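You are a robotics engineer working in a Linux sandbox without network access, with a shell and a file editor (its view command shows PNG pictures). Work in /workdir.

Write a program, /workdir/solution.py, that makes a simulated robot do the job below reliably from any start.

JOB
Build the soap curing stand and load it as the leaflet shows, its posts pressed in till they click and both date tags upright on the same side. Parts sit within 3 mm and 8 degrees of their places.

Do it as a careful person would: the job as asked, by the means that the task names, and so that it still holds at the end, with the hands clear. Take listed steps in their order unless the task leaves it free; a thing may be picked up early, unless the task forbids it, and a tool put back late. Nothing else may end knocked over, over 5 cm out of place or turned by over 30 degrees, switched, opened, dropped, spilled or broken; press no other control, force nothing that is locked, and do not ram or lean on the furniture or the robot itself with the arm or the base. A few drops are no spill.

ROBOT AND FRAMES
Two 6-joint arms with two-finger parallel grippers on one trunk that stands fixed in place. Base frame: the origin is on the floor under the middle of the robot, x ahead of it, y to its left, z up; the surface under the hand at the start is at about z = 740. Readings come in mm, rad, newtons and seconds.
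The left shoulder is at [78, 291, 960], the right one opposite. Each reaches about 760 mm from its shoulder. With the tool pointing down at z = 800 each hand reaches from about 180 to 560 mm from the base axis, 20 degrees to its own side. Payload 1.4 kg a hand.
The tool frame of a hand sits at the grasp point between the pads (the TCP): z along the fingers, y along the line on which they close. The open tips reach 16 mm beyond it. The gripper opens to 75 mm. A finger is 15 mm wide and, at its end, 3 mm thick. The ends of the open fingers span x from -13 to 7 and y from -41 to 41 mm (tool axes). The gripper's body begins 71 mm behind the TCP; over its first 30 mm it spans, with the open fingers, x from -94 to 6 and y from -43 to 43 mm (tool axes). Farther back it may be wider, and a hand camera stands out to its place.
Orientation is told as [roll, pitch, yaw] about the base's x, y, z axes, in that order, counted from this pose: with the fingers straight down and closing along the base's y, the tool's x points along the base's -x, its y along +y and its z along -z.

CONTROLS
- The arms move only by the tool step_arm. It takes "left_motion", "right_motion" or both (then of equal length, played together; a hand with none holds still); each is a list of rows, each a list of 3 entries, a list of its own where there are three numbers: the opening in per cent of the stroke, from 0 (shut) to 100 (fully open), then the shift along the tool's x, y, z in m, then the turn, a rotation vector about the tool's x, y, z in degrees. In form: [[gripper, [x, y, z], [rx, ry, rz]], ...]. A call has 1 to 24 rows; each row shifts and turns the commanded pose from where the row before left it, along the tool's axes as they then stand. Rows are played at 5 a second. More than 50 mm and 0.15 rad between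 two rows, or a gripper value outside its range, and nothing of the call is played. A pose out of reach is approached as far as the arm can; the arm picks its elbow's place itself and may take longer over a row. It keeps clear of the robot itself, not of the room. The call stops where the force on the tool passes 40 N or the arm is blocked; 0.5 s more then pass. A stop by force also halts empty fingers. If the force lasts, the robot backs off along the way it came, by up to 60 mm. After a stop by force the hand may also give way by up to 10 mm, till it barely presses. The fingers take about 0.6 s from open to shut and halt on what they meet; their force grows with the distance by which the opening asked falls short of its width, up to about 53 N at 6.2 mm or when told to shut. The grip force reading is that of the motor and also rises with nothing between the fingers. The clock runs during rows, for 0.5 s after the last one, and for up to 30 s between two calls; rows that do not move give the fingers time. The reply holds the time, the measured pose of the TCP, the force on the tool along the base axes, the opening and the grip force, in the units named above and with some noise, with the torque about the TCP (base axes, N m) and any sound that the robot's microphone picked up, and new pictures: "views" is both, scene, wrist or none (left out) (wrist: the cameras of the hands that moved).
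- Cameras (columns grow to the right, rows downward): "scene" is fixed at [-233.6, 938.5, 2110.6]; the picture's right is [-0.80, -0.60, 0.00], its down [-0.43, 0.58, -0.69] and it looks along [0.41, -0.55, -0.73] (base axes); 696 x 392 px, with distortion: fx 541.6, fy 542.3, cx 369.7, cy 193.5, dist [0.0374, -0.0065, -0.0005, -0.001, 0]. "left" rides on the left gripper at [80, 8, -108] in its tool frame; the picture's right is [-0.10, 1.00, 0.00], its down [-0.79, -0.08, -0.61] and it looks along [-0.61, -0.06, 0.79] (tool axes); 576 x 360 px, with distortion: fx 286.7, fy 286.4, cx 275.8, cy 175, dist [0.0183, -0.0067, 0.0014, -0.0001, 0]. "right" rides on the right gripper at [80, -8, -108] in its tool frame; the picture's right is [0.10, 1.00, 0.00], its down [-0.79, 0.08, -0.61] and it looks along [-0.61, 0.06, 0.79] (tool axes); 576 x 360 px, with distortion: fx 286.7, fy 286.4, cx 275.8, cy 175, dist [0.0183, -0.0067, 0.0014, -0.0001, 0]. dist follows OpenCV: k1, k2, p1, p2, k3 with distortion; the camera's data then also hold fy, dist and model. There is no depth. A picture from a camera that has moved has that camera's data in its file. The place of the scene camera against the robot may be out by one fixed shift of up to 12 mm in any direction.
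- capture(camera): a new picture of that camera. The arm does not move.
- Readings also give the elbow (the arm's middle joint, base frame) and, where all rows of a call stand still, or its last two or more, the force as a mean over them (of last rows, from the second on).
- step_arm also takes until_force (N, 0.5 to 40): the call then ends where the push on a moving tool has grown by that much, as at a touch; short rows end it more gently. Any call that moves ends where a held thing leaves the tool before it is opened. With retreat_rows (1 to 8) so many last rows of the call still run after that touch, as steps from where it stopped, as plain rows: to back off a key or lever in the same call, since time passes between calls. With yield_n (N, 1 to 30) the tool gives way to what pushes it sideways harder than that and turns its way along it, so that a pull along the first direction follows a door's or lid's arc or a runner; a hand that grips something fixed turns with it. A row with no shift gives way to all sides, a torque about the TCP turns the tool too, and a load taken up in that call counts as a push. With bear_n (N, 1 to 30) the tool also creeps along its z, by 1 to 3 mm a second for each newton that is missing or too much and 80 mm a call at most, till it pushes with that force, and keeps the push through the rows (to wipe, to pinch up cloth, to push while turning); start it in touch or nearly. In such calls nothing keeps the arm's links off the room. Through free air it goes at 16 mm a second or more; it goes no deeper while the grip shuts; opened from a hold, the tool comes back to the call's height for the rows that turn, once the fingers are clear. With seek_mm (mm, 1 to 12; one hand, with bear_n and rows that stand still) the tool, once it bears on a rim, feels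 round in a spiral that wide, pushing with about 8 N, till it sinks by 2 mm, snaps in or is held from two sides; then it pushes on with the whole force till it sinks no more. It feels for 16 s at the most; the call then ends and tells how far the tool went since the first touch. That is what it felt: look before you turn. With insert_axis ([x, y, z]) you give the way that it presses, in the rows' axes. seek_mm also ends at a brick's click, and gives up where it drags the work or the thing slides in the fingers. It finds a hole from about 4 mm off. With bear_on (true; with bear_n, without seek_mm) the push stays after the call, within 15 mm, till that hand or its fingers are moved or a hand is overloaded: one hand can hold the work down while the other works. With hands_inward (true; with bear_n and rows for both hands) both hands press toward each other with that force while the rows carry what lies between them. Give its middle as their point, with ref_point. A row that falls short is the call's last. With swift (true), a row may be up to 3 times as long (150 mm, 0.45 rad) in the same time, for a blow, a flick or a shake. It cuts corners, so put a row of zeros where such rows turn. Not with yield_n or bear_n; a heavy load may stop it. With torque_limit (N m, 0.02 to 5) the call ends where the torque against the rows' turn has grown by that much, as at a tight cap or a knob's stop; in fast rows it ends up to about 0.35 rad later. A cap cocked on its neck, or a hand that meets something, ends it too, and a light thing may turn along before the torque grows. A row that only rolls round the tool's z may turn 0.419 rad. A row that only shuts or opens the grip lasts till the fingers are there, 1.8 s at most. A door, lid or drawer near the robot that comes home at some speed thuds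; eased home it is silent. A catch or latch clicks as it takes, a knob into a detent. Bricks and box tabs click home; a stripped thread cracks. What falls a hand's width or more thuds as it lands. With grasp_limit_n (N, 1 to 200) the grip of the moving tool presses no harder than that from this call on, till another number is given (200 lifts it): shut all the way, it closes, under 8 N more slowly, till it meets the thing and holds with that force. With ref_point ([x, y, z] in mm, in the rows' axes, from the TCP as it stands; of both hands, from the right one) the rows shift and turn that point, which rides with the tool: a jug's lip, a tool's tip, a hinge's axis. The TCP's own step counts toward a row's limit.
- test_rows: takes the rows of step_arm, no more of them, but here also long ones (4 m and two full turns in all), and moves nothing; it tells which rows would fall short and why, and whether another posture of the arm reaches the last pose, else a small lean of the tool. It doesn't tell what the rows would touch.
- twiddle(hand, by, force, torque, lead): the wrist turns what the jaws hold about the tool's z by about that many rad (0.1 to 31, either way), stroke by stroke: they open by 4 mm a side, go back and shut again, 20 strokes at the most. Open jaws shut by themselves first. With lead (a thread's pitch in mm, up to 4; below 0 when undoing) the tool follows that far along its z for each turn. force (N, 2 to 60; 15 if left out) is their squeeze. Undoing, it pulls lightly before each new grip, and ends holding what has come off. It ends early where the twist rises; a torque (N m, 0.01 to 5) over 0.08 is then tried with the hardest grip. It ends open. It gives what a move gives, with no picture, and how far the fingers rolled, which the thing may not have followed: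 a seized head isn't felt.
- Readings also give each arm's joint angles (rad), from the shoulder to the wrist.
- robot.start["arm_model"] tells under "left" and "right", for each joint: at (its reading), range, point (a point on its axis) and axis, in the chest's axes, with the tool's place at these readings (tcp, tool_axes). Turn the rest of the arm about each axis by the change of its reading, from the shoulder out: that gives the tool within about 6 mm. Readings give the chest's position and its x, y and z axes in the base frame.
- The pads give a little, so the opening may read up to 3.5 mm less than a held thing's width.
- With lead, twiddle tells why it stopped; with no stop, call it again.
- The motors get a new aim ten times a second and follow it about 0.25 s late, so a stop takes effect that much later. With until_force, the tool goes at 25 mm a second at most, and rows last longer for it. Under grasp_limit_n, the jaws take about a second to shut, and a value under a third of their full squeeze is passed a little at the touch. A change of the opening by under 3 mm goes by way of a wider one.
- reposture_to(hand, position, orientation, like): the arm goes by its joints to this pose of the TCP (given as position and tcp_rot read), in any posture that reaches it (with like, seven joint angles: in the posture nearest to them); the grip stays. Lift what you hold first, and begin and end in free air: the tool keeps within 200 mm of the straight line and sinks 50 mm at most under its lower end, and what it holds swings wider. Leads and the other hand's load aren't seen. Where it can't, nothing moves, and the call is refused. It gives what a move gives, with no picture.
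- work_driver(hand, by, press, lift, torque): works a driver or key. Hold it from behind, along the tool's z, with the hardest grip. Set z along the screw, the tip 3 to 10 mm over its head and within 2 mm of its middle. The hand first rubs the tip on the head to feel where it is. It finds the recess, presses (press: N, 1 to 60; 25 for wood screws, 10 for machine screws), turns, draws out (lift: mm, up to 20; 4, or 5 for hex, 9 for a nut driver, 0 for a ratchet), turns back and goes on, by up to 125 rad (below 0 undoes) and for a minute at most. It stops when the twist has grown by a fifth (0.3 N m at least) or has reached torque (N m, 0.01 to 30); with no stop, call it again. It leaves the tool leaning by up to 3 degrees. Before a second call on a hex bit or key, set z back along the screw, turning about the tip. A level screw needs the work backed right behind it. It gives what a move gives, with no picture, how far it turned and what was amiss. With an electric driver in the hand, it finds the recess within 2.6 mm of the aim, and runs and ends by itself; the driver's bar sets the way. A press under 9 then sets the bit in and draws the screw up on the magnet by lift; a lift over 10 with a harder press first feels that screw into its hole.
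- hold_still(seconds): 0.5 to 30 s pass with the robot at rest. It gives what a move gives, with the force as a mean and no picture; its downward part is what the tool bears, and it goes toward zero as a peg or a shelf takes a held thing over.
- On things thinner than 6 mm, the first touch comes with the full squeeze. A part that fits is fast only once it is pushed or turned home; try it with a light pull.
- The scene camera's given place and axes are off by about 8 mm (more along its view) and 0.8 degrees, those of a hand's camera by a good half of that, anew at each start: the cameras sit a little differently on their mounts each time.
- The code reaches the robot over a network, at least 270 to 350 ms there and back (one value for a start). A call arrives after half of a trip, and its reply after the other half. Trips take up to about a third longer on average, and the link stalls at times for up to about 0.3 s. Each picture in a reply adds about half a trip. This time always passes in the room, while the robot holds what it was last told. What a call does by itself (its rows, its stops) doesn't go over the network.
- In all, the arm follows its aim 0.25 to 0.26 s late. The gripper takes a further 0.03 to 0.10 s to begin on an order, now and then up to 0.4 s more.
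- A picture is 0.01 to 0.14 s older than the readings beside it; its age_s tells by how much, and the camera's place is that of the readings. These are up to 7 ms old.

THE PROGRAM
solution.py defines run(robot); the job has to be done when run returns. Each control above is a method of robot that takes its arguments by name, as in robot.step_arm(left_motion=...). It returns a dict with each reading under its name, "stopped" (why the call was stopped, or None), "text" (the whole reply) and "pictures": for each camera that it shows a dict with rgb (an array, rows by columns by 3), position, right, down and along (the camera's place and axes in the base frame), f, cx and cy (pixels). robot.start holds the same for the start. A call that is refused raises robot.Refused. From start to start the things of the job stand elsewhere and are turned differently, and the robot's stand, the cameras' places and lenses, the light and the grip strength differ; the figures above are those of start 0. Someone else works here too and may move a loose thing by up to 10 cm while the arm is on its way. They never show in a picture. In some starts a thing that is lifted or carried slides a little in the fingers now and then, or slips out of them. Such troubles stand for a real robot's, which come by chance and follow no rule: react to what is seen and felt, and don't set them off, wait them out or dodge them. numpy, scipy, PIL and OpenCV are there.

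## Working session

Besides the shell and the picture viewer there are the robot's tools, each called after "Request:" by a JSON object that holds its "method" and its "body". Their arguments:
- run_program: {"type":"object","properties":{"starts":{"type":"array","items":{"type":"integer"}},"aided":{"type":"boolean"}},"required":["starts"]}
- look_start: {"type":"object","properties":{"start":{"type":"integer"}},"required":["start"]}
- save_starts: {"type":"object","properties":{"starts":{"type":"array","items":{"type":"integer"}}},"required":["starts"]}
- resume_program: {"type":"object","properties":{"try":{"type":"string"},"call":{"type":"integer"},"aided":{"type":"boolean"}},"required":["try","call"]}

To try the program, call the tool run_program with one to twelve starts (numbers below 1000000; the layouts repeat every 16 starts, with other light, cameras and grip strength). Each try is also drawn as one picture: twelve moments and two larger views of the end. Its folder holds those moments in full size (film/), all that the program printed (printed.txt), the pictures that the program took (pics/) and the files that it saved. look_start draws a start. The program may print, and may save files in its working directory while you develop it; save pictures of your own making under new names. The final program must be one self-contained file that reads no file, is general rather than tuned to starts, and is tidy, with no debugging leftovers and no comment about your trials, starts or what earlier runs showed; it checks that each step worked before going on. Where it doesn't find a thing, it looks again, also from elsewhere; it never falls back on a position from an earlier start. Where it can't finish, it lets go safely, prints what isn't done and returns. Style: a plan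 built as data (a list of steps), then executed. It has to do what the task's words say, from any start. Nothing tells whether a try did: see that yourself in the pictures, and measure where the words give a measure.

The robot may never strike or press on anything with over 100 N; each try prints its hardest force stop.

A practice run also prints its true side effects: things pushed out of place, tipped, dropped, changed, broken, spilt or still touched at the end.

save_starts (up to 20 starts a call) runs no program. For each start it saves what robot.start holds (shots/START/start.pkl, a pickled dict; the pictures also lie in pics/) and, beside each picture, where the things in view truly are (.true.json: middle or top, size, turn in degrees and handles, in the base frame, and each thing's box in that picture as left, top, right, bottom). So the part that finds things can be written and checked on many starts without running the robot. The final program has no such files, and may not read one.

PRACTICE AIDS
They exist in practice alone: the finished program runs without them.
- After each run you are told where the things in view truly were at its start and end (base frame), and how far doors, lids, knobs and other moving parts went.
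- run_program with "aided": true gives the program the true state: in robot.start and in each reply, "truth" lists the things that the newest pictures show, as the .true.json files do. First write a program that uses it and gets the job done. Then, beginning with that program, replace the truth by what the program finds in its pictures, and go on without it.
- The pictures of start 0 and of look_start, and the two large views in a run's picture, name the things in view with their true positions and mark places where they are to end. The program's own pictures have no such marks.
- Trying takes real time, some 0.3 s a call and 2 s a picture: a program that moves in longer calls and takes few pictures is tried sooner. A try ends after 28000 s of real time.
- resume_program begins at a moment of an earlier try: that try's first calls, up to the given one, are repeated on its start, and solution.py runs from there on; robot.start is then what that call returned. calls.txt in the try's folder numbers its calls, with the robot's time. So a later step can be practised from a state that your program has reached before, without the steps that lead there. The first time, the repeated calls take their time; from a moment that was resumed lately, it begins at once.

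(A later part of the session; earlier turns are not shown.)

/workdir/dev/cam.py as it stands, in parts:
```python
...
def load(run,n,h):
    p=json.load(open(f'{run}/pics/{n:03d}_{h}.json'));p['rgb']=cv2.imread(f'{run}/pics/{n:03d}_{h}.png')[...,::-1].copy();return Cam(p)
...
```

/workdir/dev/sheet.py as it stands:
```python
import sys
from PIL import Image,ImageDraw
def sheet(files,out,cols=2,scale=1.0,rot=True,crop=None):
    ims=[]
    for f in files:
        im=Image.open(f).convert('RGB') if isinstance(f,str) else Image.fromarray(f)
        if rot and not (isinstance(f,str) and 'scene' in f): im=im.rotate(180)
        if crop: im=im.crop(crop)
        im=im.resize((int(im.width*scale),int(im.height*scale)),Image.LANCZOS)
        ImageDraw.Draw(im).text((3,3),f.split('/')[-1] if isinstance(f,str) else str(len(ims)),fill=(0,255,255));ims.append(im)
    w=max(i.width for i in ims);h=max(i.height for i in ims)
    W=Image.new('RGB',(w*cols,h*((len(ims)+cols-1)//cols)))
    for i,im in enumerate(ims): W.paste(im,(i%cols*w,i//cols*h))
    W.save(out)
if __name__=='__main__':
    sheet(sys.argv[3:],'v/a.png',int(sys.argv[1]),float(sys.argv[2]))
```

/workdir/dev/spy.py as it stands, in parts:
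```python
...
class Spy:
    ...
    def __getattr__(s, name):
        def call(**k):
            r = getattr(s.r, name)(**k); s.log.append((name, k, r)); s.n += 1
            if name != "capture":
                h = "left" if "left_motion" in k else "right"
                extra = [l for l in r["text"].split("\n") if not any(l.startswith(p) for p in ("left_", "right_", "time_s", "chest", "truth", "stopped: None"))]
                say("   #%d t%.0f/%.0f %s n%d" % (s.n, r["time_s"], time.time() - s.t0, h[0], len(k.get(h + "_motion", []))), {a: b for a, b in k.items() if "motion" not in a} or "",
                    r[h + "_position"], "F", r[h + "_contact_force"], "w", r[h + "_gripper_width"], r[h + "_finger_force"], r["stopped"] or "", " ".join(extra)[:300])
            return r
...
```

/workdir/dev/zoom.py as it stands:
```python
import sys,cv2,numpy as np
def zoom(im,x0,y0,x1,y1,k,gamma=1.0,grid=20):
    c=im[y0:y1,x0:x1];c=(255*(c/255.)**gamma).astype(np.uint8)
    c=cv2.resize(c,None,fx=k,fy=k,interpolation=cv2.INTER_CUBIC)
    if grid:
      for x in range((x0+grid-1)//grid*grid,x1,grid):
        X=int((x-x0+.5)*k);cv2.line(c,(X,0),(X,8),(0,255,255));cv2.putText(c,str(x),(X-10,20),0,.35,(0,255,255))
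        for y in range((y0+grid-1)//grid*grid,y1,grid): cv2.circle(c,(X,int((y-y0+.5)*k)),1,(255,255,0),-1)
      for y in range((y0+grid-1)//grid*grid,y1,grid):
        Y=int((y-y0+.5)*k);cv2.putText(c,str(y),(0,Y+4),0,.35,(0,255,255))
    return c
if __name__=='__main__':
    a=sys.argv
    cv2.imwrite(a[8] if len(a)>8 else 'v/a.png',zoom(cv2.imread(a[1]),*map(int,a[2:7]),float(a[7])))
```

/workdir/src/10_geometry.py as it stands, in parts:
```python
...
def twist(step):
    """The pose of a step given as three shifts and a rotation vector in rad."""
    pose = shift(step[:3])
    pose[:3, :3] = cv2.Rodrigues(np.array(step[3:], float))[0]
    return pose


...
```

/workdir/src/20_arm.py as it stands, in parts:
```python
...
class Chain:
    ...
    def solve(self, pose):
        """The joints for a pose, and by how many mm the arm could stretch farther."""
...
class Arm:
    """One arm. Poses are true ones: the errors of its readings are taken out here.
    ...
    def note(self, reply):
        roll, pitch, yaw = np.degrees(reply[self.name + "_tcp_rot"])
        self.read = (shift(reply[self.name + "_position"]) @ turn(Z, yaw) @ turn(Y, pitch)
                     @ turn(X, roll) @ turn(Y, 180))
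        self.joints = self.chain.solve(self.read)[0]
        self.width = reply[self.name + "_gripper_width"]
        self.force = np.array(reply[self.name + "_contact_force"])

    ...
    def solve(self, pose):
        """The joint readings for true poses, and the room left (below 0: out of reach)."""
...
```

View /workdir/runs/006_start7/film.png

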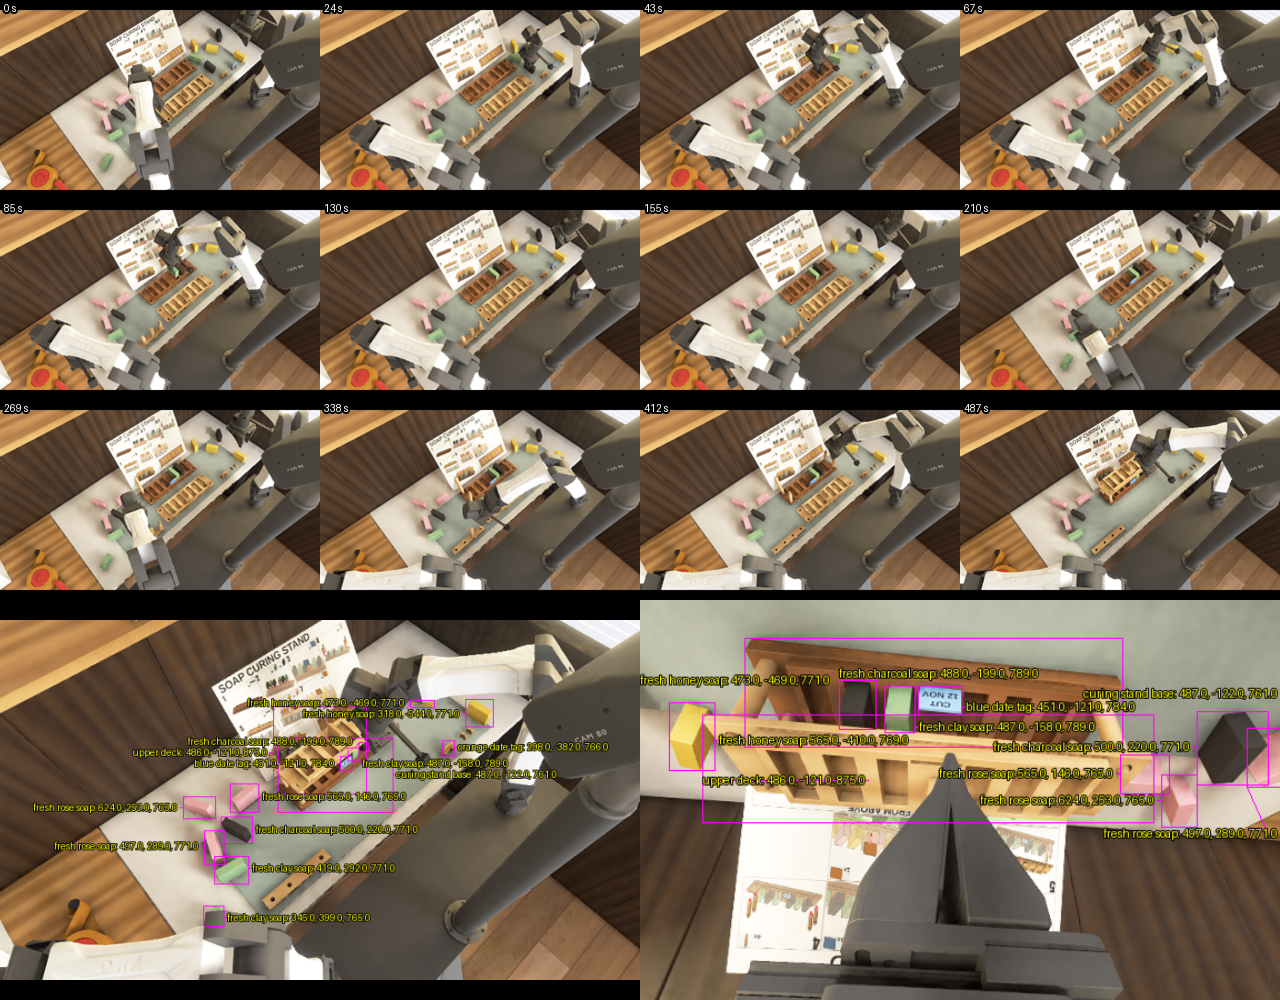

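```bash
cd /workdir; sed -E "s/(left|right) joints allow a turn about the tool's z of: \[[^]]*\]//; s/'insert_axis': \[[^]]*\]//" runs/006_start7/log.txt | awk '/#62 /{print} /^TAG/{f=1} f' | grep -v -E "settle|^LOOK" | grep -E "PICK|until|bear|grasp| at |click|sound|n2 |Trace|Err" | cut -c1-330; sed -i 's/("left_", "right_",/("left", "right",/' dev/spy.py; grep LOOK runs/006_start7/log.txt | tr '\n' ' '
```

```text
   #62 t110/237 r n1 {'bear_n': 8, 'seek_mm': 5, } [484.5, -156.0, 796.3] F [-1.5, -1.8, 8.2] w 22.0 10.4   the right tool went since the first touch: [0.2, -0.4, -3.4]
PICK blue
   #84 t148/291 r n1 {'grasp_limit_n': 15} [300.6, -466.5, 786.3] F [-0.1, -0.1, -0.1] w 39.5 14.1  
   #85 t150/294 r n2  [300.6, -466.5, 786.3] F [-0.1, 0.4, -0.2] w 39.5 13.5  
   #97 t168/332 r n7 {'until_force': 3} [450.2, -122.4, 806.3] F [-3.0, -2.2, 0.5] w 39.5 13.6  
  at [1.15 0.29 0.65] [-0.1  -0.4   0.31]
   #99 t186/390 r n1 {'bear_n': 6, 'seek_mm': 4, } [448.2, -120.9, 798.9] F [0.0, -0.8, 7.5] w 39.4 13.6   the right tool went since the first touch: [-0.6, 0.1, -1.0]
  at [-0.75  1.91 -6.41] [-0.08 -3.25 -0.2 ]
PICK post
   #117 t214/435 l n1 {'grasp_limit_n': 40} [298.7, 262.7, 826.9] F [1.7, 0.7, 0.4] w 16.7 32.5  
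   #118 t215/437 l n2  [298.7, 262.8, 826.9] F [0.9, 0.6, -0.9] w 16.7 32.9  
   #127 t232/477 l n2  [518.8, 49.6, 847.1] F [2.3, -0.7, 0.0] w 16.7 32.3  
   #128 t233/479 l n2  [522.8, 47.8, 850.4] F [-4.6, 2.6, -1.0] w 16.7 32.6  
   #131 t237/487 l n8 {'until_force': 5} [522.9, 47.8, 844.5] F [0.2, 0.2, -0.5] w 16.7 32.2 stopped in row 5 (left hand): the force on the tool changed by as much as was asked; the commanded pose now lies on the row's line, as far along as the tool got  stopped in row 5 (left hand): the force on the tool changed by as much as w
  at [-0.49  0.72 12.  ] [-0.11 -0.24 -0.32]
   #133 t255/537 l n1 {'bear_n': 20, 'seek_mm': 5, } [523.4, 42.7, 838.2] F [4.7, -0.5, 6.7] w 16.8 31.5   the left tool went since the first touch: [1.8, -3.8, -0.5]
  at [-0.78 -4.44  7.94] [-1.59 -5.38  0.67]
PICK post
   #150 t280/579 l n1 {'grasp_limit_n': 40} [297.6, 215.6, 829.9] F [2.0, -0.3, -0.2] w 16.8 32.3  
   #151 t281/581 l n2  [297.6, 215.6, 829.9] F [2.4, -1.8, -0.6] w 16.8 32.9  
   #158 t293/612 l n2  [454.9, 49.0, 856.2] F [1.8, -0.9, 0.6] w 16.8 32.1  
   #160 t296/619 l n8 {'until_force': 5} [454.5, 49.0, 834.9] F [-1.1, 1.0, 2.3] w 16.8 32.4  
  at [-0.19 -0.47 -1.18] [-0.01  0.11  0.15]
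  at [-0.68 -0.18 -2.67] [-0.01  0.1   0.15]
  at [-0.97  0.01 -3.31] [-0.    0.22  0.15]
  at [-1.07  0.11 -4.16] [-0.01  0.1   0.15]
  at [-0.96  0.65 -5.08] [ 0.04 -0.07  0.15]
PICK post
   #183 t334/687 r n1 {'grasp_limit_n': 40} [297.8, 104.5, 838.0] F [0.4, 2.9, 2.1] w 16.6 32.0  
   #184 t335/690 r n2  [297.8, 104.5, 838.0] F [-0.2, 2.8, 2.2] w 16.6 32.4  
   #196 t353/731 r n8 {'until_force': 5} [520.9, -283.9, 838.5] F [0.1, -0.1, 1.8] w 16.6 32.5   heard: snap
  at [-0.35 -1.11 -1.89] [ 0.31 -0.03  0.16]
   #198 t371/778 r n1 {'bear_n': 20, 'seek_mm': 5, } [521.7, -282.3, 834.1] F [-6.1, -1.3, 11.0] w 16.6 32.5   the right tool went since the first touch: [1.1, 0.4, -2.3]
  at [ 0.43  0.54 -5.97] [ 1.56 -2.91  0.17]
PICK post
   #215 t396/813 r n1 {'grasp_limit_n': 40} [298.1, 156.3, 838.2] F [0.4, 0.3, 0.3] w 16.9 31.8  
   #216 t397/815 r n2  [298.1, 156.3, 838.2] F [0.0, 0.0, 1.3] w 16.7 31.4  
   #228 t414/856 r n8 {'until_force': 5} [453.2, -284.1, 840.3] F [0.3, 0.1, 1.1] w 16.7 31.5  
  at [ 0.71 -1.72  0.71] [ 0.47  0.17 -0.14]
  at [ 0.88 -1.41 -2.88] [ 0.47  0.16 -0.14]
  at [ 0.7  -2.02 -4.17] [ 0.48  0.05 -0.14]
  at [ 0.92 -1.52 -4.86] [ 0.43 -0.13 -0.14]
  at [ 0.31 -1.92 -9.24] [ 0.48 -0.03 -0.04]
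PICK deck
   #249 t444/904 r n1 {'grasp_limit_n': 50} [343.4, -122.6, 795.5] F [-0.1, 0.1, 0.0] w 11.5 53.8  
   #250 t445/908 r n2  [343.4, -122.6, 795.5] F [0.2, -0.2, -0.4] w 11.5 54.0  
   #262 t463/951 r n11 {'until_force': 6} [485.6, -123.1, 895.2] F [-4.9, -1.5, -2.4] w 11.5 53.7 stopped in row 11 (right hand): the force on the tool changed by as much as was asked; the commanded pose now lies on the row's line, as far along as the tool got  stopped in row 11 (right hand): the force on the tool changed by as 
  at [-0.81 -0.96 -0.57] [ 0.04  0.13 -0.24]
   #264 t481/1004 r n1 {'bear_n': 10, 'seek_mm': 5, } [482.5, -118.9, 893.2] F [-0.5, -5.3, 3.5] w 11.5 54.0   the right tool went since the first touch: [-1.0, 0.6, -0.4]
  at [-4.01  3.29 -2.1 ] [ 0.58 -3.95 -0.64]
LOOK pre 7 LOOK open 12 LOOK shut 15 LOOK held 18 LOOK hover 25 LOOK left 34 LOOK pre 41 LOOK open 46 LOOK shut 49 LOOK held 52 LOOK hover 59 LOOK touch 61 LOOK sought 63 LOOK left 66 LOOK back 70 LOOK pre 78 LOOK open 83 LOOK shut 86 LOOK held 89 LOOK hover 96 LOOK touch 98 LOOK sought 100 LOOK left 103 LOOK pre 111 LOOK open 116 LOOK shut 119 LOOK held 122 LOOK hover 130 LOOK touch 132 LOOK pressed 134 LOOK left 137 LOOK pre 144 LOOK open 149 LOOK shut 152 LOOK held 155 LOOK hover 159 LOOK touch 161 LOOK pressed 166 LOOK left 169 LOOK pre 177 LOOK open 182 LOOK shut 185 LOOK held 188 LOOK hover 195 LOOK touch 197 LOOK pressed 199 LOOK left 202 LOOK pre 209 LOOK open 214 LOOK shut 217 LOOK held 220 LOOK hover 227 LOOK touch 229 LOOK pressed 234 LOOK left 237 LOOK pre 244 LOOK open 248 LOOK shut 251 LOOK held 254 LOOK hover 261 LOOK touch 263 LOOK left 267 LOOK end 269 
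```

```bash
cd /workdir; sed -E "s/(left|right) joints allow a turn about the tool's z of: \[[^]]*\]//; s/'insert_axis': \[[^]]*\]//" runs/006_start7/log.txt | grep -E "#(13[1-6]|16[0-8]|19[6-9]|22[89]|23[0-6]) " | cut -c1-130; cat runs/006_start7/calls.txt | grep -i -E "heard|snap" | cut -c1-200; python - <<'E'
import pickle,sys
sys.path.insert(0,'dev')
from sheet import sheet
st,log=pickle.load(open('runs/006_start7/log.pkl','rb'))
print([(i+1,l[2]['text'].split('heard')[1][:30]) for i,l in enumerate(log) if 'heard' in l[2]['text']])
print(log[195][2].keys())
P=lambda n:list(log[n-1][2]['pictures'].values())[0]['rgb']
sheet([P(n) for n in (7,25,41,59,70,78,96,103)],'v/a.png',2,1)
sheet([P(n) for n in (111,130,132,137,169,195,244,261)],'v/b.png',2,1)
E
```

```text
   #131 t237/487 l n8 {'until_force': 5} [522.9, 47.8, 844.5] F [0.2, 0.2, -0.5] w 16.7 32.2 stopped in row 5 (left hand): the for
   #133 t255/537 l n1 {'bear_n': 20, 'seek_mm': 5, } [523.4, 42.7, 838.2] F [4.7, -0.5, 6.7] w 16.8 31.5   the left tool went sinc
   #135 t256/543 l n1  [505.5, 46.3, 830.3] F [0.1, 0.6, 1.0] w 35.0 0.1  
   #136 t258/545 l n6  [502.9, 47.5, 865.2] F [-0.4, 0.9, -2.0] w 35.0 0.2  
   #160 t296/619 l n8 {'until_force': 5} [454.5, 49.0, 834.9] F [-1.1, 1.0, 2.3] w 16.8 32.4  
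   #162 t298/626 l n3  [454.0, 49.3, 833.4] F [-2.9, 1.8, 5.0] w 16.6 32.5   heard: snap
   #163 t300/630 l n3  [453.7, 49.5, 832.8] F [1.2, -0.6, 12.7] w 16.6 32.5  
   #164 t301/635 l n3  [453.6, 49.6, 831.9] F [0.2, 0.1, 18.9] w 16.6 32.0  
   #165 t302/640 l n3  [453.7, 50.1, 830.9] F [0.2, 1.3, 22.4] w 16.6 32.4  
   #167 t304/646 l n1  [453.9, 49.4, 818.5] F [-3.5, 2.3, 1.2] w 34.4 0.1  
   #168 t306/648 l n5  [455.3, 48.1, 856.6] F [-0.4, -0.9, -1.6] w 34.4 0.1  
   #196 t353/731 r n8 {'until_force': 5} [520.9, -283.9, 838.5] F [0.1, -0.1, 1.8] w 16.6 32.5   heard: snap
   #198 t371/778 r n1 {'bear_n': 20, 'seek_mm': 5, } [521.7, -282.3, 834.1] F [-6.1, -1.3, 11.0] w 16.6 32.5   the right tool went
   #228 t414/856 r n8 {'until_force': 5} [453.2, -284.1, 840.3] F [0.3, 0.1, 1.1] w 16.7 31.5  
   #230 t416/863 r n3  [453.3, -283.8, 836.7] F [-1.1, -0.9, 5.7] w 16.7 31.4   heard: snap
   #231 t418/866 r n3  [453.1, -284.4, 835.4] F [-4.9, -0.4, 16.8] w 16.7 32.7  
   #232 t419/869 r n3  [453.3, -283.9, 834.7] F [-8.1, 0.4, 23.6] w 16.7 32.1  
   #233 t421/873 r n3  [452.6, -284.3, 830.3] F [-10.9, -0.9, 28.6] w 16.7 31.9  
   #235 t422/876 r n1  [450.6, -283.6, 821.9] F [1.0, 0.0, 1.0] w 34.7 0.1  
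   #236 t424/879 r n5  [451.3, -283.4, 859.9] F [0.0, 0.3, -1.0] w 34.7 0.0  
[(162, ': snap'), (196, ': snap'), (230, ': snap')]
dict_keys(['stopped', 'text', 'time_s', 'left_position', 'left_tcp_rot', 'left_contact_force', 'left_ft_torque', 'left_gripper_width', 'left_finger_force', 'left_joint angles', 'left_elbow', 'right_position', 'right_tcp_rot', 'right_contact_force', 'right_ft_torque', 'right_gripper_width', 'right_finger_force', 'right_joint angles', 'right_elbow', "right joints allow a turn about the tool's z of", 'chest position', 'chest axes', 'heard', 'truth', 'pictures'])
```

View /workdir/v/a.png

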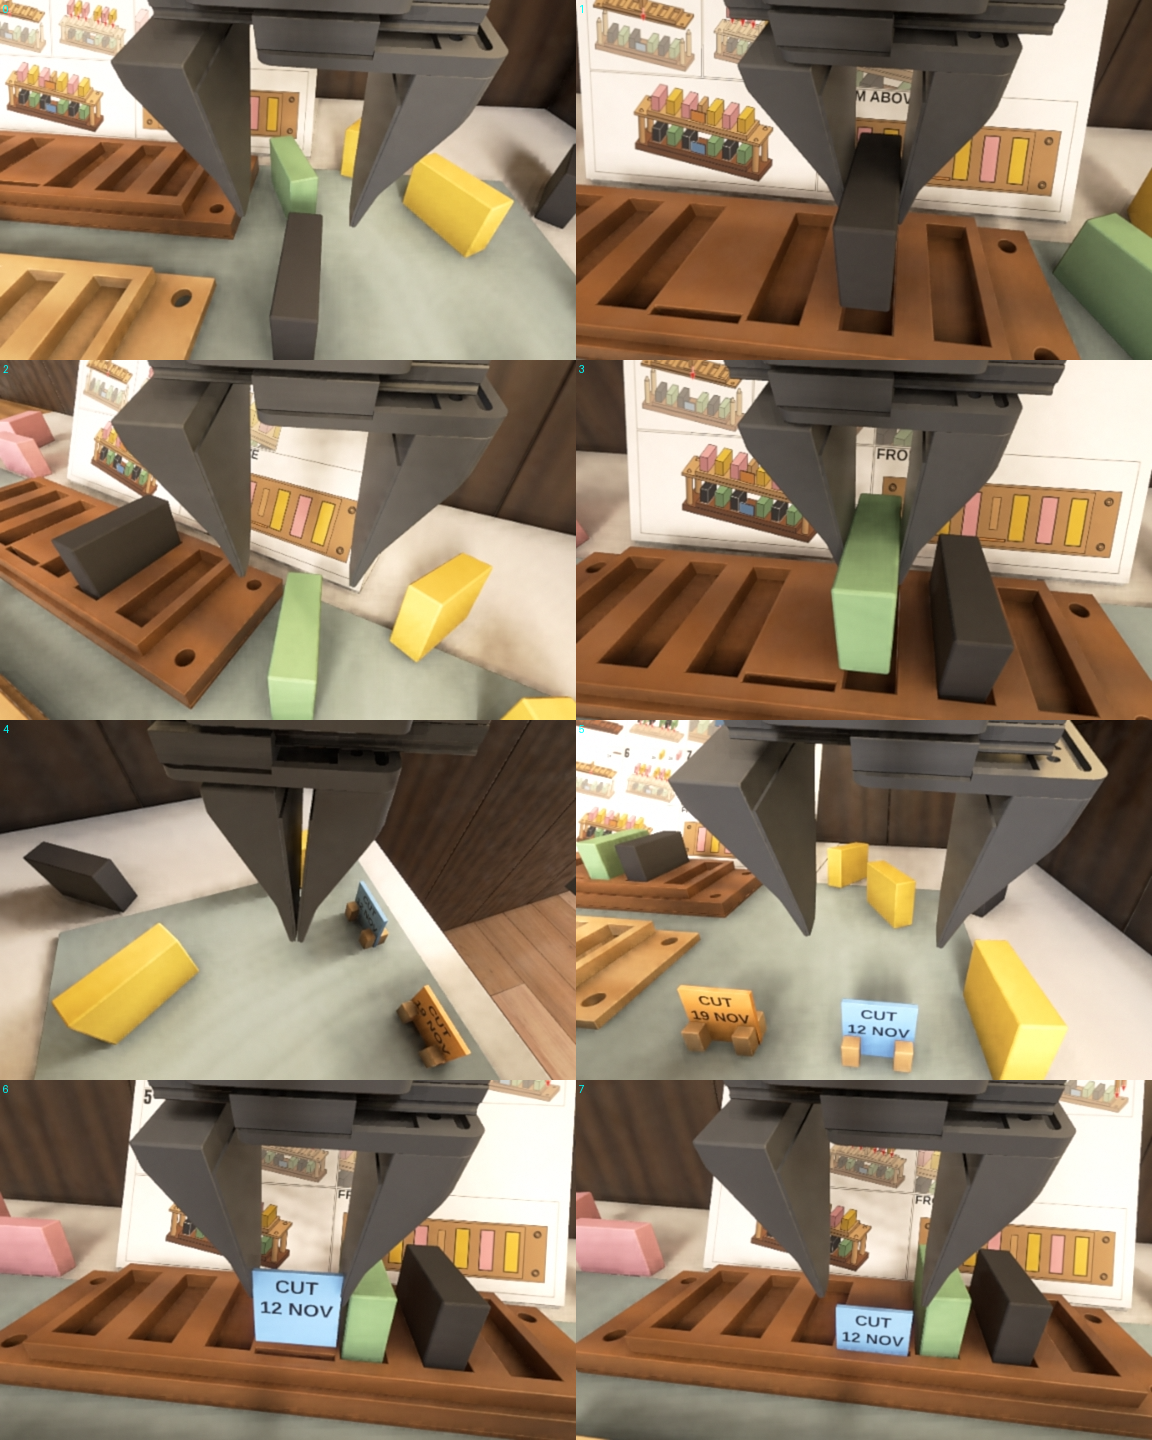

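View /workdir/v/b.png

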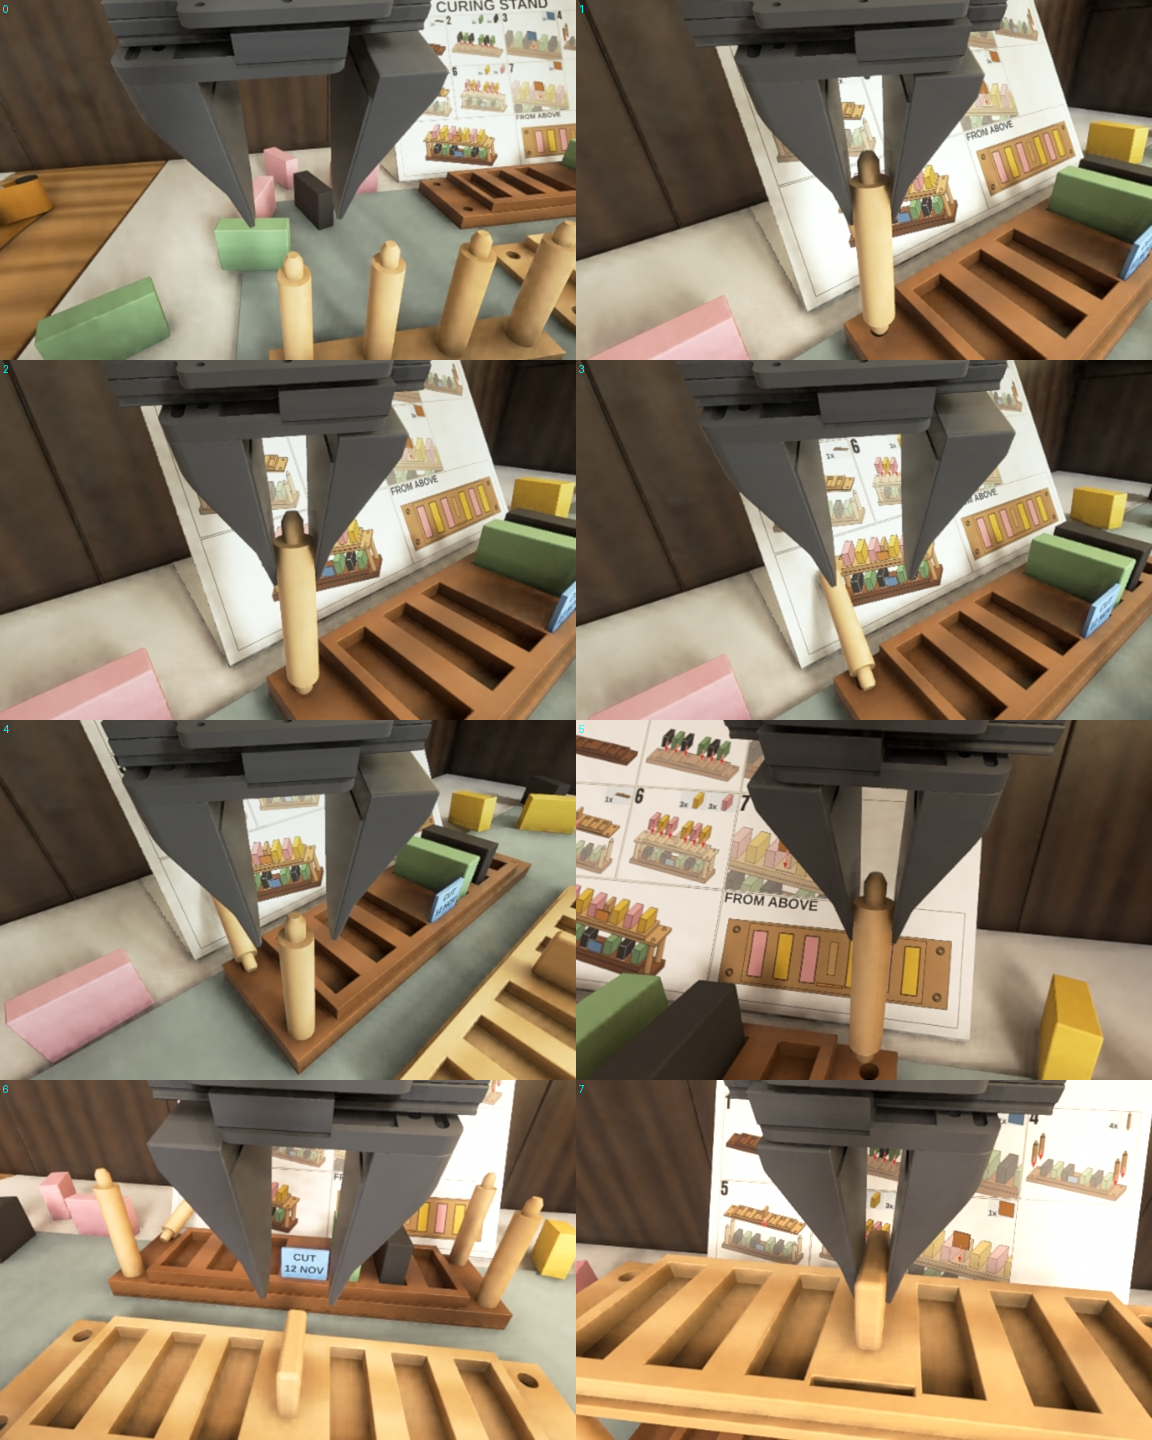

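```bash
cd /workdir; cat > dev/lib.py <<'E'
import sys,pickle,glob,time,os;sys.path.insert(0,'/workdir/dev')
exec(compile(''.join(open(f).read() for f in sorted(glob.glob('/workdir/src/*.py'))),'/workdir/v/built.py','exec'))
open('/workdir/v/built.py','w').write(''.join(open(f).read() for f in sorted(glob.glob('/workdir/src/*.py'))))
np.set_printoptions(precision=2,suppress=True,linewidth=190)
from sheet import sheet
E
cat > dev/a5.py <<'E'
from lib import *
import matplotlib;matplotlib.use('Agg')
E
python -c "import matplotlib" 2>&1; cat > dev/a5.py <<'E'
from lib import *
st,log=pickle.load(open('runs/006_start7/log.pkl','rb'))
class R: start=st
a=Arm(R,'right',-1);cmd=a.read.copy();pq=a.joints;pc=pq
for i,(n,k,r) in enumerate(log[:60]):
    if 'right_motion' not in k: continue
    for g,d,w in k['right_motion']: cmd=cmd@twist(np.r_[np.array(d)*1000,np.radians(w)])
    a.note(r);qc=a.chain.solve(cmd)[0]
    print(i+1,'dcmd',np.degrees(qc-pc),'dq',np.degrees(a.joints-pq),'lag',np.degrees(qc-a.joints));pq=a.joints;pc=qc
E
python dev/a5.py
```

```text
Traceback (most recent call last):
  File "<string>", line 1, in <module>
    import matplotlib
ModuleNotFoundError: No module named 'matplotlib'
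2 dcmd [ 20.46   5.56   9.59 -29.06  -5.45  23.42] dq [ 20.57   5.22   9.82 -29.16  -5.08  23.27] lag [-0.11  0.34 -0.22  0.1  -0.37  0.15]
3 dcmd [  0.02   7.5   15.46 -22.63  -0.34   0.27] dq [ -0.01   7.76  15.12 -22.31  -0.45   0.19] lag [-0.08  0.07  0.11 -0.22 -0.26  0.24]
4 dcmd [-0.09 -0.21  0.3  -0.32  0.08 -0.03] dq [-0.16  0.01  0.03  0.08 -0.05 -0.05] lag [-0.   -0.15  0.38 -0.62 -0.12  0.26]
5 dcmd [ 0.07 -0.22  0.27 -0.4   0.14  0.02] dq [ 0.01 -0.22  0.56 -0.76  0.06  0.03] lag [ 0.05 -0.16  0.09 -0.26 -0.05  0.25]
6 dcmd [ 0.06 -0.01 -0.29  0.36  0.07 -0.01] dq [-0.02 -0.04 -0.1   0.02 -0.02 -0.02] lag [ 0.13 -0.13 -0.1   0.08  0.04  0.26]
8 dcmd [  0.09   7.33   4.71 -11.75   0.09   0.01] dq [  0.17   6.87   5.06 -12.05   0.03  -0.06] lag [ 0.05  0.33 -0.45  0.37  0.1   0.33]
9 dcmd [-0.09  0.48 -0.36  0.29  0.06  0.07] dq [-0.04  0.66 -0.57  0.27  0.18  0.28] lag [ 0.01  0.15 -0.25  0.39 -0.02  0.11]
10 dcmd [-0.05 -0.18  0.2   0.02 -0.12 -0.22] dq [-0.13  0.04 -0.16  0.39 -0.22 -0.08] lag [ 0.1  -0.07  0.11  0.02  0.08 -0.02]
11 dcmd [ 0.09 -0.22  0.36 -0.37  0.1  -0.13] dq [ 0.13 -0.    0.11 -0.01  0.12 -0.05] lag [ 0.06 -0.29  0.36 -0.34  0.06 -0.11]
13 dcmd [0. 0. 0. 0. 0. 0.] dq [ 0.07 -0.29  0.42 -0.43  0.12 -0.03] lag [-0.02  0.   -0.05  0.09 -0.07 -0.08]
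14 dcmd [ 0. -0.  0. -0.  0.  0.] dq [-0.   -0.02  0.03 -0.01 -0.   -0.  ] lag [-0.01  0.02 -0.08  0.1  -0.07 -0.07]
16 dcmd [-0.   -4.28 -2.36  6.56 -0.   -0.  ] dq [ 0.17 -3.93 -2.42  6.62  0.11  0.05] lag [-0.19 -0.33 -0.02  0.04 -0.18 -0.13]
17 dcmd [ -0.34 -10.5  -18.32  28.28  -0.27  -0.16] dq [ -0.54 -10.74 -17.86  27.89  -0.33   0.  ] lag [ 0.01 -0.08 -0.49  0.44 -0.12 -0.28]
19 dcmd [ 23.31  24.34 -34.32  10.1    6.07  22.17] dq [ 23.17  23.81 -34.15  10.02   5.24  21.53] lag [ 0.15  0.45 -0.66  0.52  0.72  0.36]
20 dcmd [ -0.1    4.64  18.28 -22.38   0.71   0.44] dq [  0.11   4.98  17.47 -21.49   1.11   0.48] lag [-0.06  0.11  0.16 -0.37  0.32  0.31]
21 dcmd [-0.06  0.7   1.53 -2.65 -0.36  0.09] dq [-0.16  0.71  1.59 -2.56 -0.27  0.05] lag [ 0.04  0.1   0.09 -0.46  0.23  0.35]
22 dcmd [ 0.11 -0.02 -0.04 -0.09 -0.08  0.04] dq [ 0.12  0.18 -0.12  0.13  0.04  0.12] lag [ 0.04 -0.1   0.17 -0.68  0.11  0.26]
23 dcmd [-0.01 -0.21  0.09 -0.23 -0.12 -0.08] dq [ 0.03 -0.16  0.51 -0.97 -0.1  -0.12] lag [ 0.   -0.16 -0.25  0.06  0.09  0.3 ]
24 dcmd [-0.04 -0.05 -0.43  0.75 -0.03  0.04] dq [ 0.05 -0.23 -0.4   0.54  0.15  0.04] lag [-0.09  0.02 -0.28  0.26 -0.09  0.29]
26 dcmd [-0.08  0.7   0.55 -0.89 -0.18 -0.  ] dq [-0.19  0.37  0.51 -0.55 -0.29  0.17] lag [ 0.02  0.35 -0.23 -0.08  0.01  0.12]
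27 dcmd [ 0.1   0.88  0.57 -1.42  0.11 -0.18] dq [ 0.13  0.95  0.58 -1.33  0.07  0.02] lag [-0.    0.28 -0.24 -0.18  0.05 -0.08]
28 dcmd [-0.02  0.41  0.42 -0.99  0.04 -0.2 ] dq [ 0.01  0.62  0.34 -0.99  0.1  -0.11] lag [-0.03  0.08 -0.16 -0.18 -0.02 -0.18]
29 dcmd [-0.03  0.08  0.33 -0.53 -0.06 -0.09] dq [ 0.    0.    0.51 -0.62  0.   -0.12] lag [-0.06  0.16 -0.34 -0.09 -0.08 -0.15]
30 dcmd [-0.03  0.38  0.05 -0.44 -0.06  0.02] dq [-0.06  0.26 -0.   -0.23 -0.11  0.06] lag [-0.04  0.27 -0.28 -0.29 -0.03 -0.19]
31 dcmd [ 0.03  0.42  0.28 -0.73  0.05 -0.04] dq [-0.09  0.19 -0.08  0.01 -0.05 -0.08] lag [ 0.08  0.51  0.08 -1.03  0.06 -0.15]
32 dcmd [ 0.  0.  0. -0.  0.  0.] dq [ 0.09  0.29  0.24 -0.98  0.11 -0.05] lag [-0.01  0.21 -0.16 -0.05 -0.05 -0.09]
33 dcmd [-0.   -3.58 -3.7   7.23 -0.   -0.  ] dq [ 0.04 -3.13 -3.7   6.88 -0.02 -0.02] lag [-0.05 -0.24 -0.17  0.31 -0.03 -0.08]
35 dcmd [ -0.    -3.93 -18.49  22.36  -0.    -0.  ] dq [ -0.08  -4.02 -18.42  22.44  -0.02  -0.07] lag [ 0.02 -0.15 -0.24  0.23 -0.01 -0.01]
36 dcmd [-18.29  -1.49   2.35   0.78 -10.41 -39.91] dq [-18.3   -1.58   2.35   0.84 -10.38 -39.64] lag [ 0.04 -0.06 -0.24  0.17 -0.04 -0.28]
37 dcmd [  0.02   3.92  17.43 -21.26   0.02  -0.27] dq [  0.03   3.66  17.12 -20.89  -0.    -0.23] lag [ 0.02  0.21  0.07 -0.2  -0.02 -0.32]
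38 dcmd [-0.01  0.31  0.25 -0.36  0.02 -0.04] dq [-0.04  0.32  0.28 -0.49  0.04 -0.05] lag [ 0.05  0.19  0.05 -0.07 -0.03 -0.32]
39 dcmd [ 0.03 -0.01 -0.02  0.13 -0.02  0.01] dq [-0.01 -0.01  0.04 -0.03 -0.   -0.01] lag [ 0.1   0.19 -0.02  0.09 -0.05 -0.29]
40 dcmd [ 0.04 -0.   -0.06  0.16 -0.01  0.02] dq [ 0.1   0.4  -0.52  0.5  -0.24 -0.18] lag [ 0.04 -0.21  0.43 -0.25  0.18 -0.1 ]
42 dcmd [ -0.08   4.79   5.27 -10.28   0.22   0.17] dq [  0.02   4.51   5.59 -10.44   0.19  -0.05] lag [-0.05  0.07  0.11 -0.09  0.21  0.13]
43 dcmd [-0.07  0.24 -0.28  0.16  0.03  0.25] dq [-0.17  0.02  0.17 -0.29 -0.05  0.02] lag [ 0.04  0.29 -0.33  0.36  0.29  0.36]
44 dcmd [ 0.09  0.22 -0.45  0.45  0.08  0.23] dq [ 0.16  0.64 -1.15  0.95  0.1   0.44] lag [-0.03 -0.12  0.38 -0.14  0.27  0.15]
45 dcmd [-0.07 -0.41  0.71 -0.5  -0.01 -0.21] dq [-0.16 -0.06  0.62 -0.19 -0.07 -0.2 ] lag [ 0.06 -0.47  0.46 -0.45  0.33  0.13]
47 dcmd [0. 0. 0. 0. 0. 0.] dq [ 0.18 -0.13 -0.08  0.03  0.38  0.09] lag [-0.12 -0.35  0.55 -0.48 -0.05  0.04]
48 dcmd [-0. -0. -0.  0.  0. -0.] dq [0. 0. 0. 0. 0. 0.] lag [-0.12 -0.35  0.55 -0.48 -0.05  0.04]
50 dcmd [-0.   -3.09 -2.24  5.28 -0.   -0.  ] dq [-0.18 -3.12 -1.71  4.63 -0.11 -0.04] lag [ 0.05 -0.31  0.02  0.17  0.06  0.07]
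51 dcmd [  0.1   -6.03 -20.52  26.23  -0.21  -0.06] dq [  0.11  -5.78 -20.59  26.32  -0.18   0.11] lag [ 0.04 -0.56  0.09  0.08  0.03 -0.09]
53 dcmd [23.95  4.45 -7.38  1.57 11.91 45.35] dq [23.96  3.81 -7.16  1.58 11.6  44.82] lag [ 0.04  0.08 -0.13  0.07  0.34  0.44]
54 dcmd [ -0.16   4.02  19.02 -22.62   0.12   0.42] dq [ -0.31   3.9   18.73 -22.4    0.     0.33] lag [ 0.19  0.21  0.16 -0.16  0.45  0.52]
55 dcmd [ 0.19  0.93  1.31 -2.04  0.13  0.13] dq [ 0.3   1.44  0.88 -1.77  0.21  0.45] lag [ 0.08 -0.3   0.6  -0.43  0.37  0.2 ]
56 dcmd [-0.1  -0.52  0.45 -0.28 -0.08 -0.31] dq [-0.12 -0.55  0.91 -0.54 -0.01 -0.07] lag [ 0.09 -0.26  0.14 -0.17  0.3  -0.04]
57 dcmd [ 0.02  0.04 -0.46  0.26 -0.07 -0.24] dq [ 0.07  0.07 -0.54  0.16  0.02  0.1 ] lag [ 0.04 -0.29  0.22 -0.07  0.21 -0.38]
58 dcmd [-0.05 -0.03  0.08  0.1  -0.09 -0.34] dq [-0.1  -0.04  0.12  0.01 -0.15 -0.43] lag [ 0.09 -0.28  0.18  0.01  0.26 -0.29]
60 dcmd [ 0.04  1.93  1.98 -3.83  0.05  0.07] dq [-0.    1.61  2.04 -3.56  0.24 -0.11] lag [ 0.13  0.04  0.11 -0.25  0.07 -0.1 ]
```

```bash
cd /workdir; python - <<'E'
import pickle,sys,cv2,numpy as np
sys.path.insert(0,'dev')
from zoom import zoom
st,log=pickle.load(open('runs/006_start7/log.pkl','rb'))
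P=lambda n:list(log[n-1][2]['pictures'].values())[0]['rgb'][::-1,::-1,::-1].copy()
a=[zoom(P(137),220,220,320,350,4,1,0),zoom(P(195),245,230,345,360,4,1,0),zoom(P(130),245,130,345,260,4,1,0)]
b=[zoom(P(59),240,190,340,320,4,1,0),zoom(P(25),240,190,340,320,4,.7,0),zoom(P(78),250,230,350,360,4,1,0)]
cv2.imwrite('v/a.png',np.vstack([np.hstack(a),np.hstack(b)]))
E
```

```text
(no output)
```

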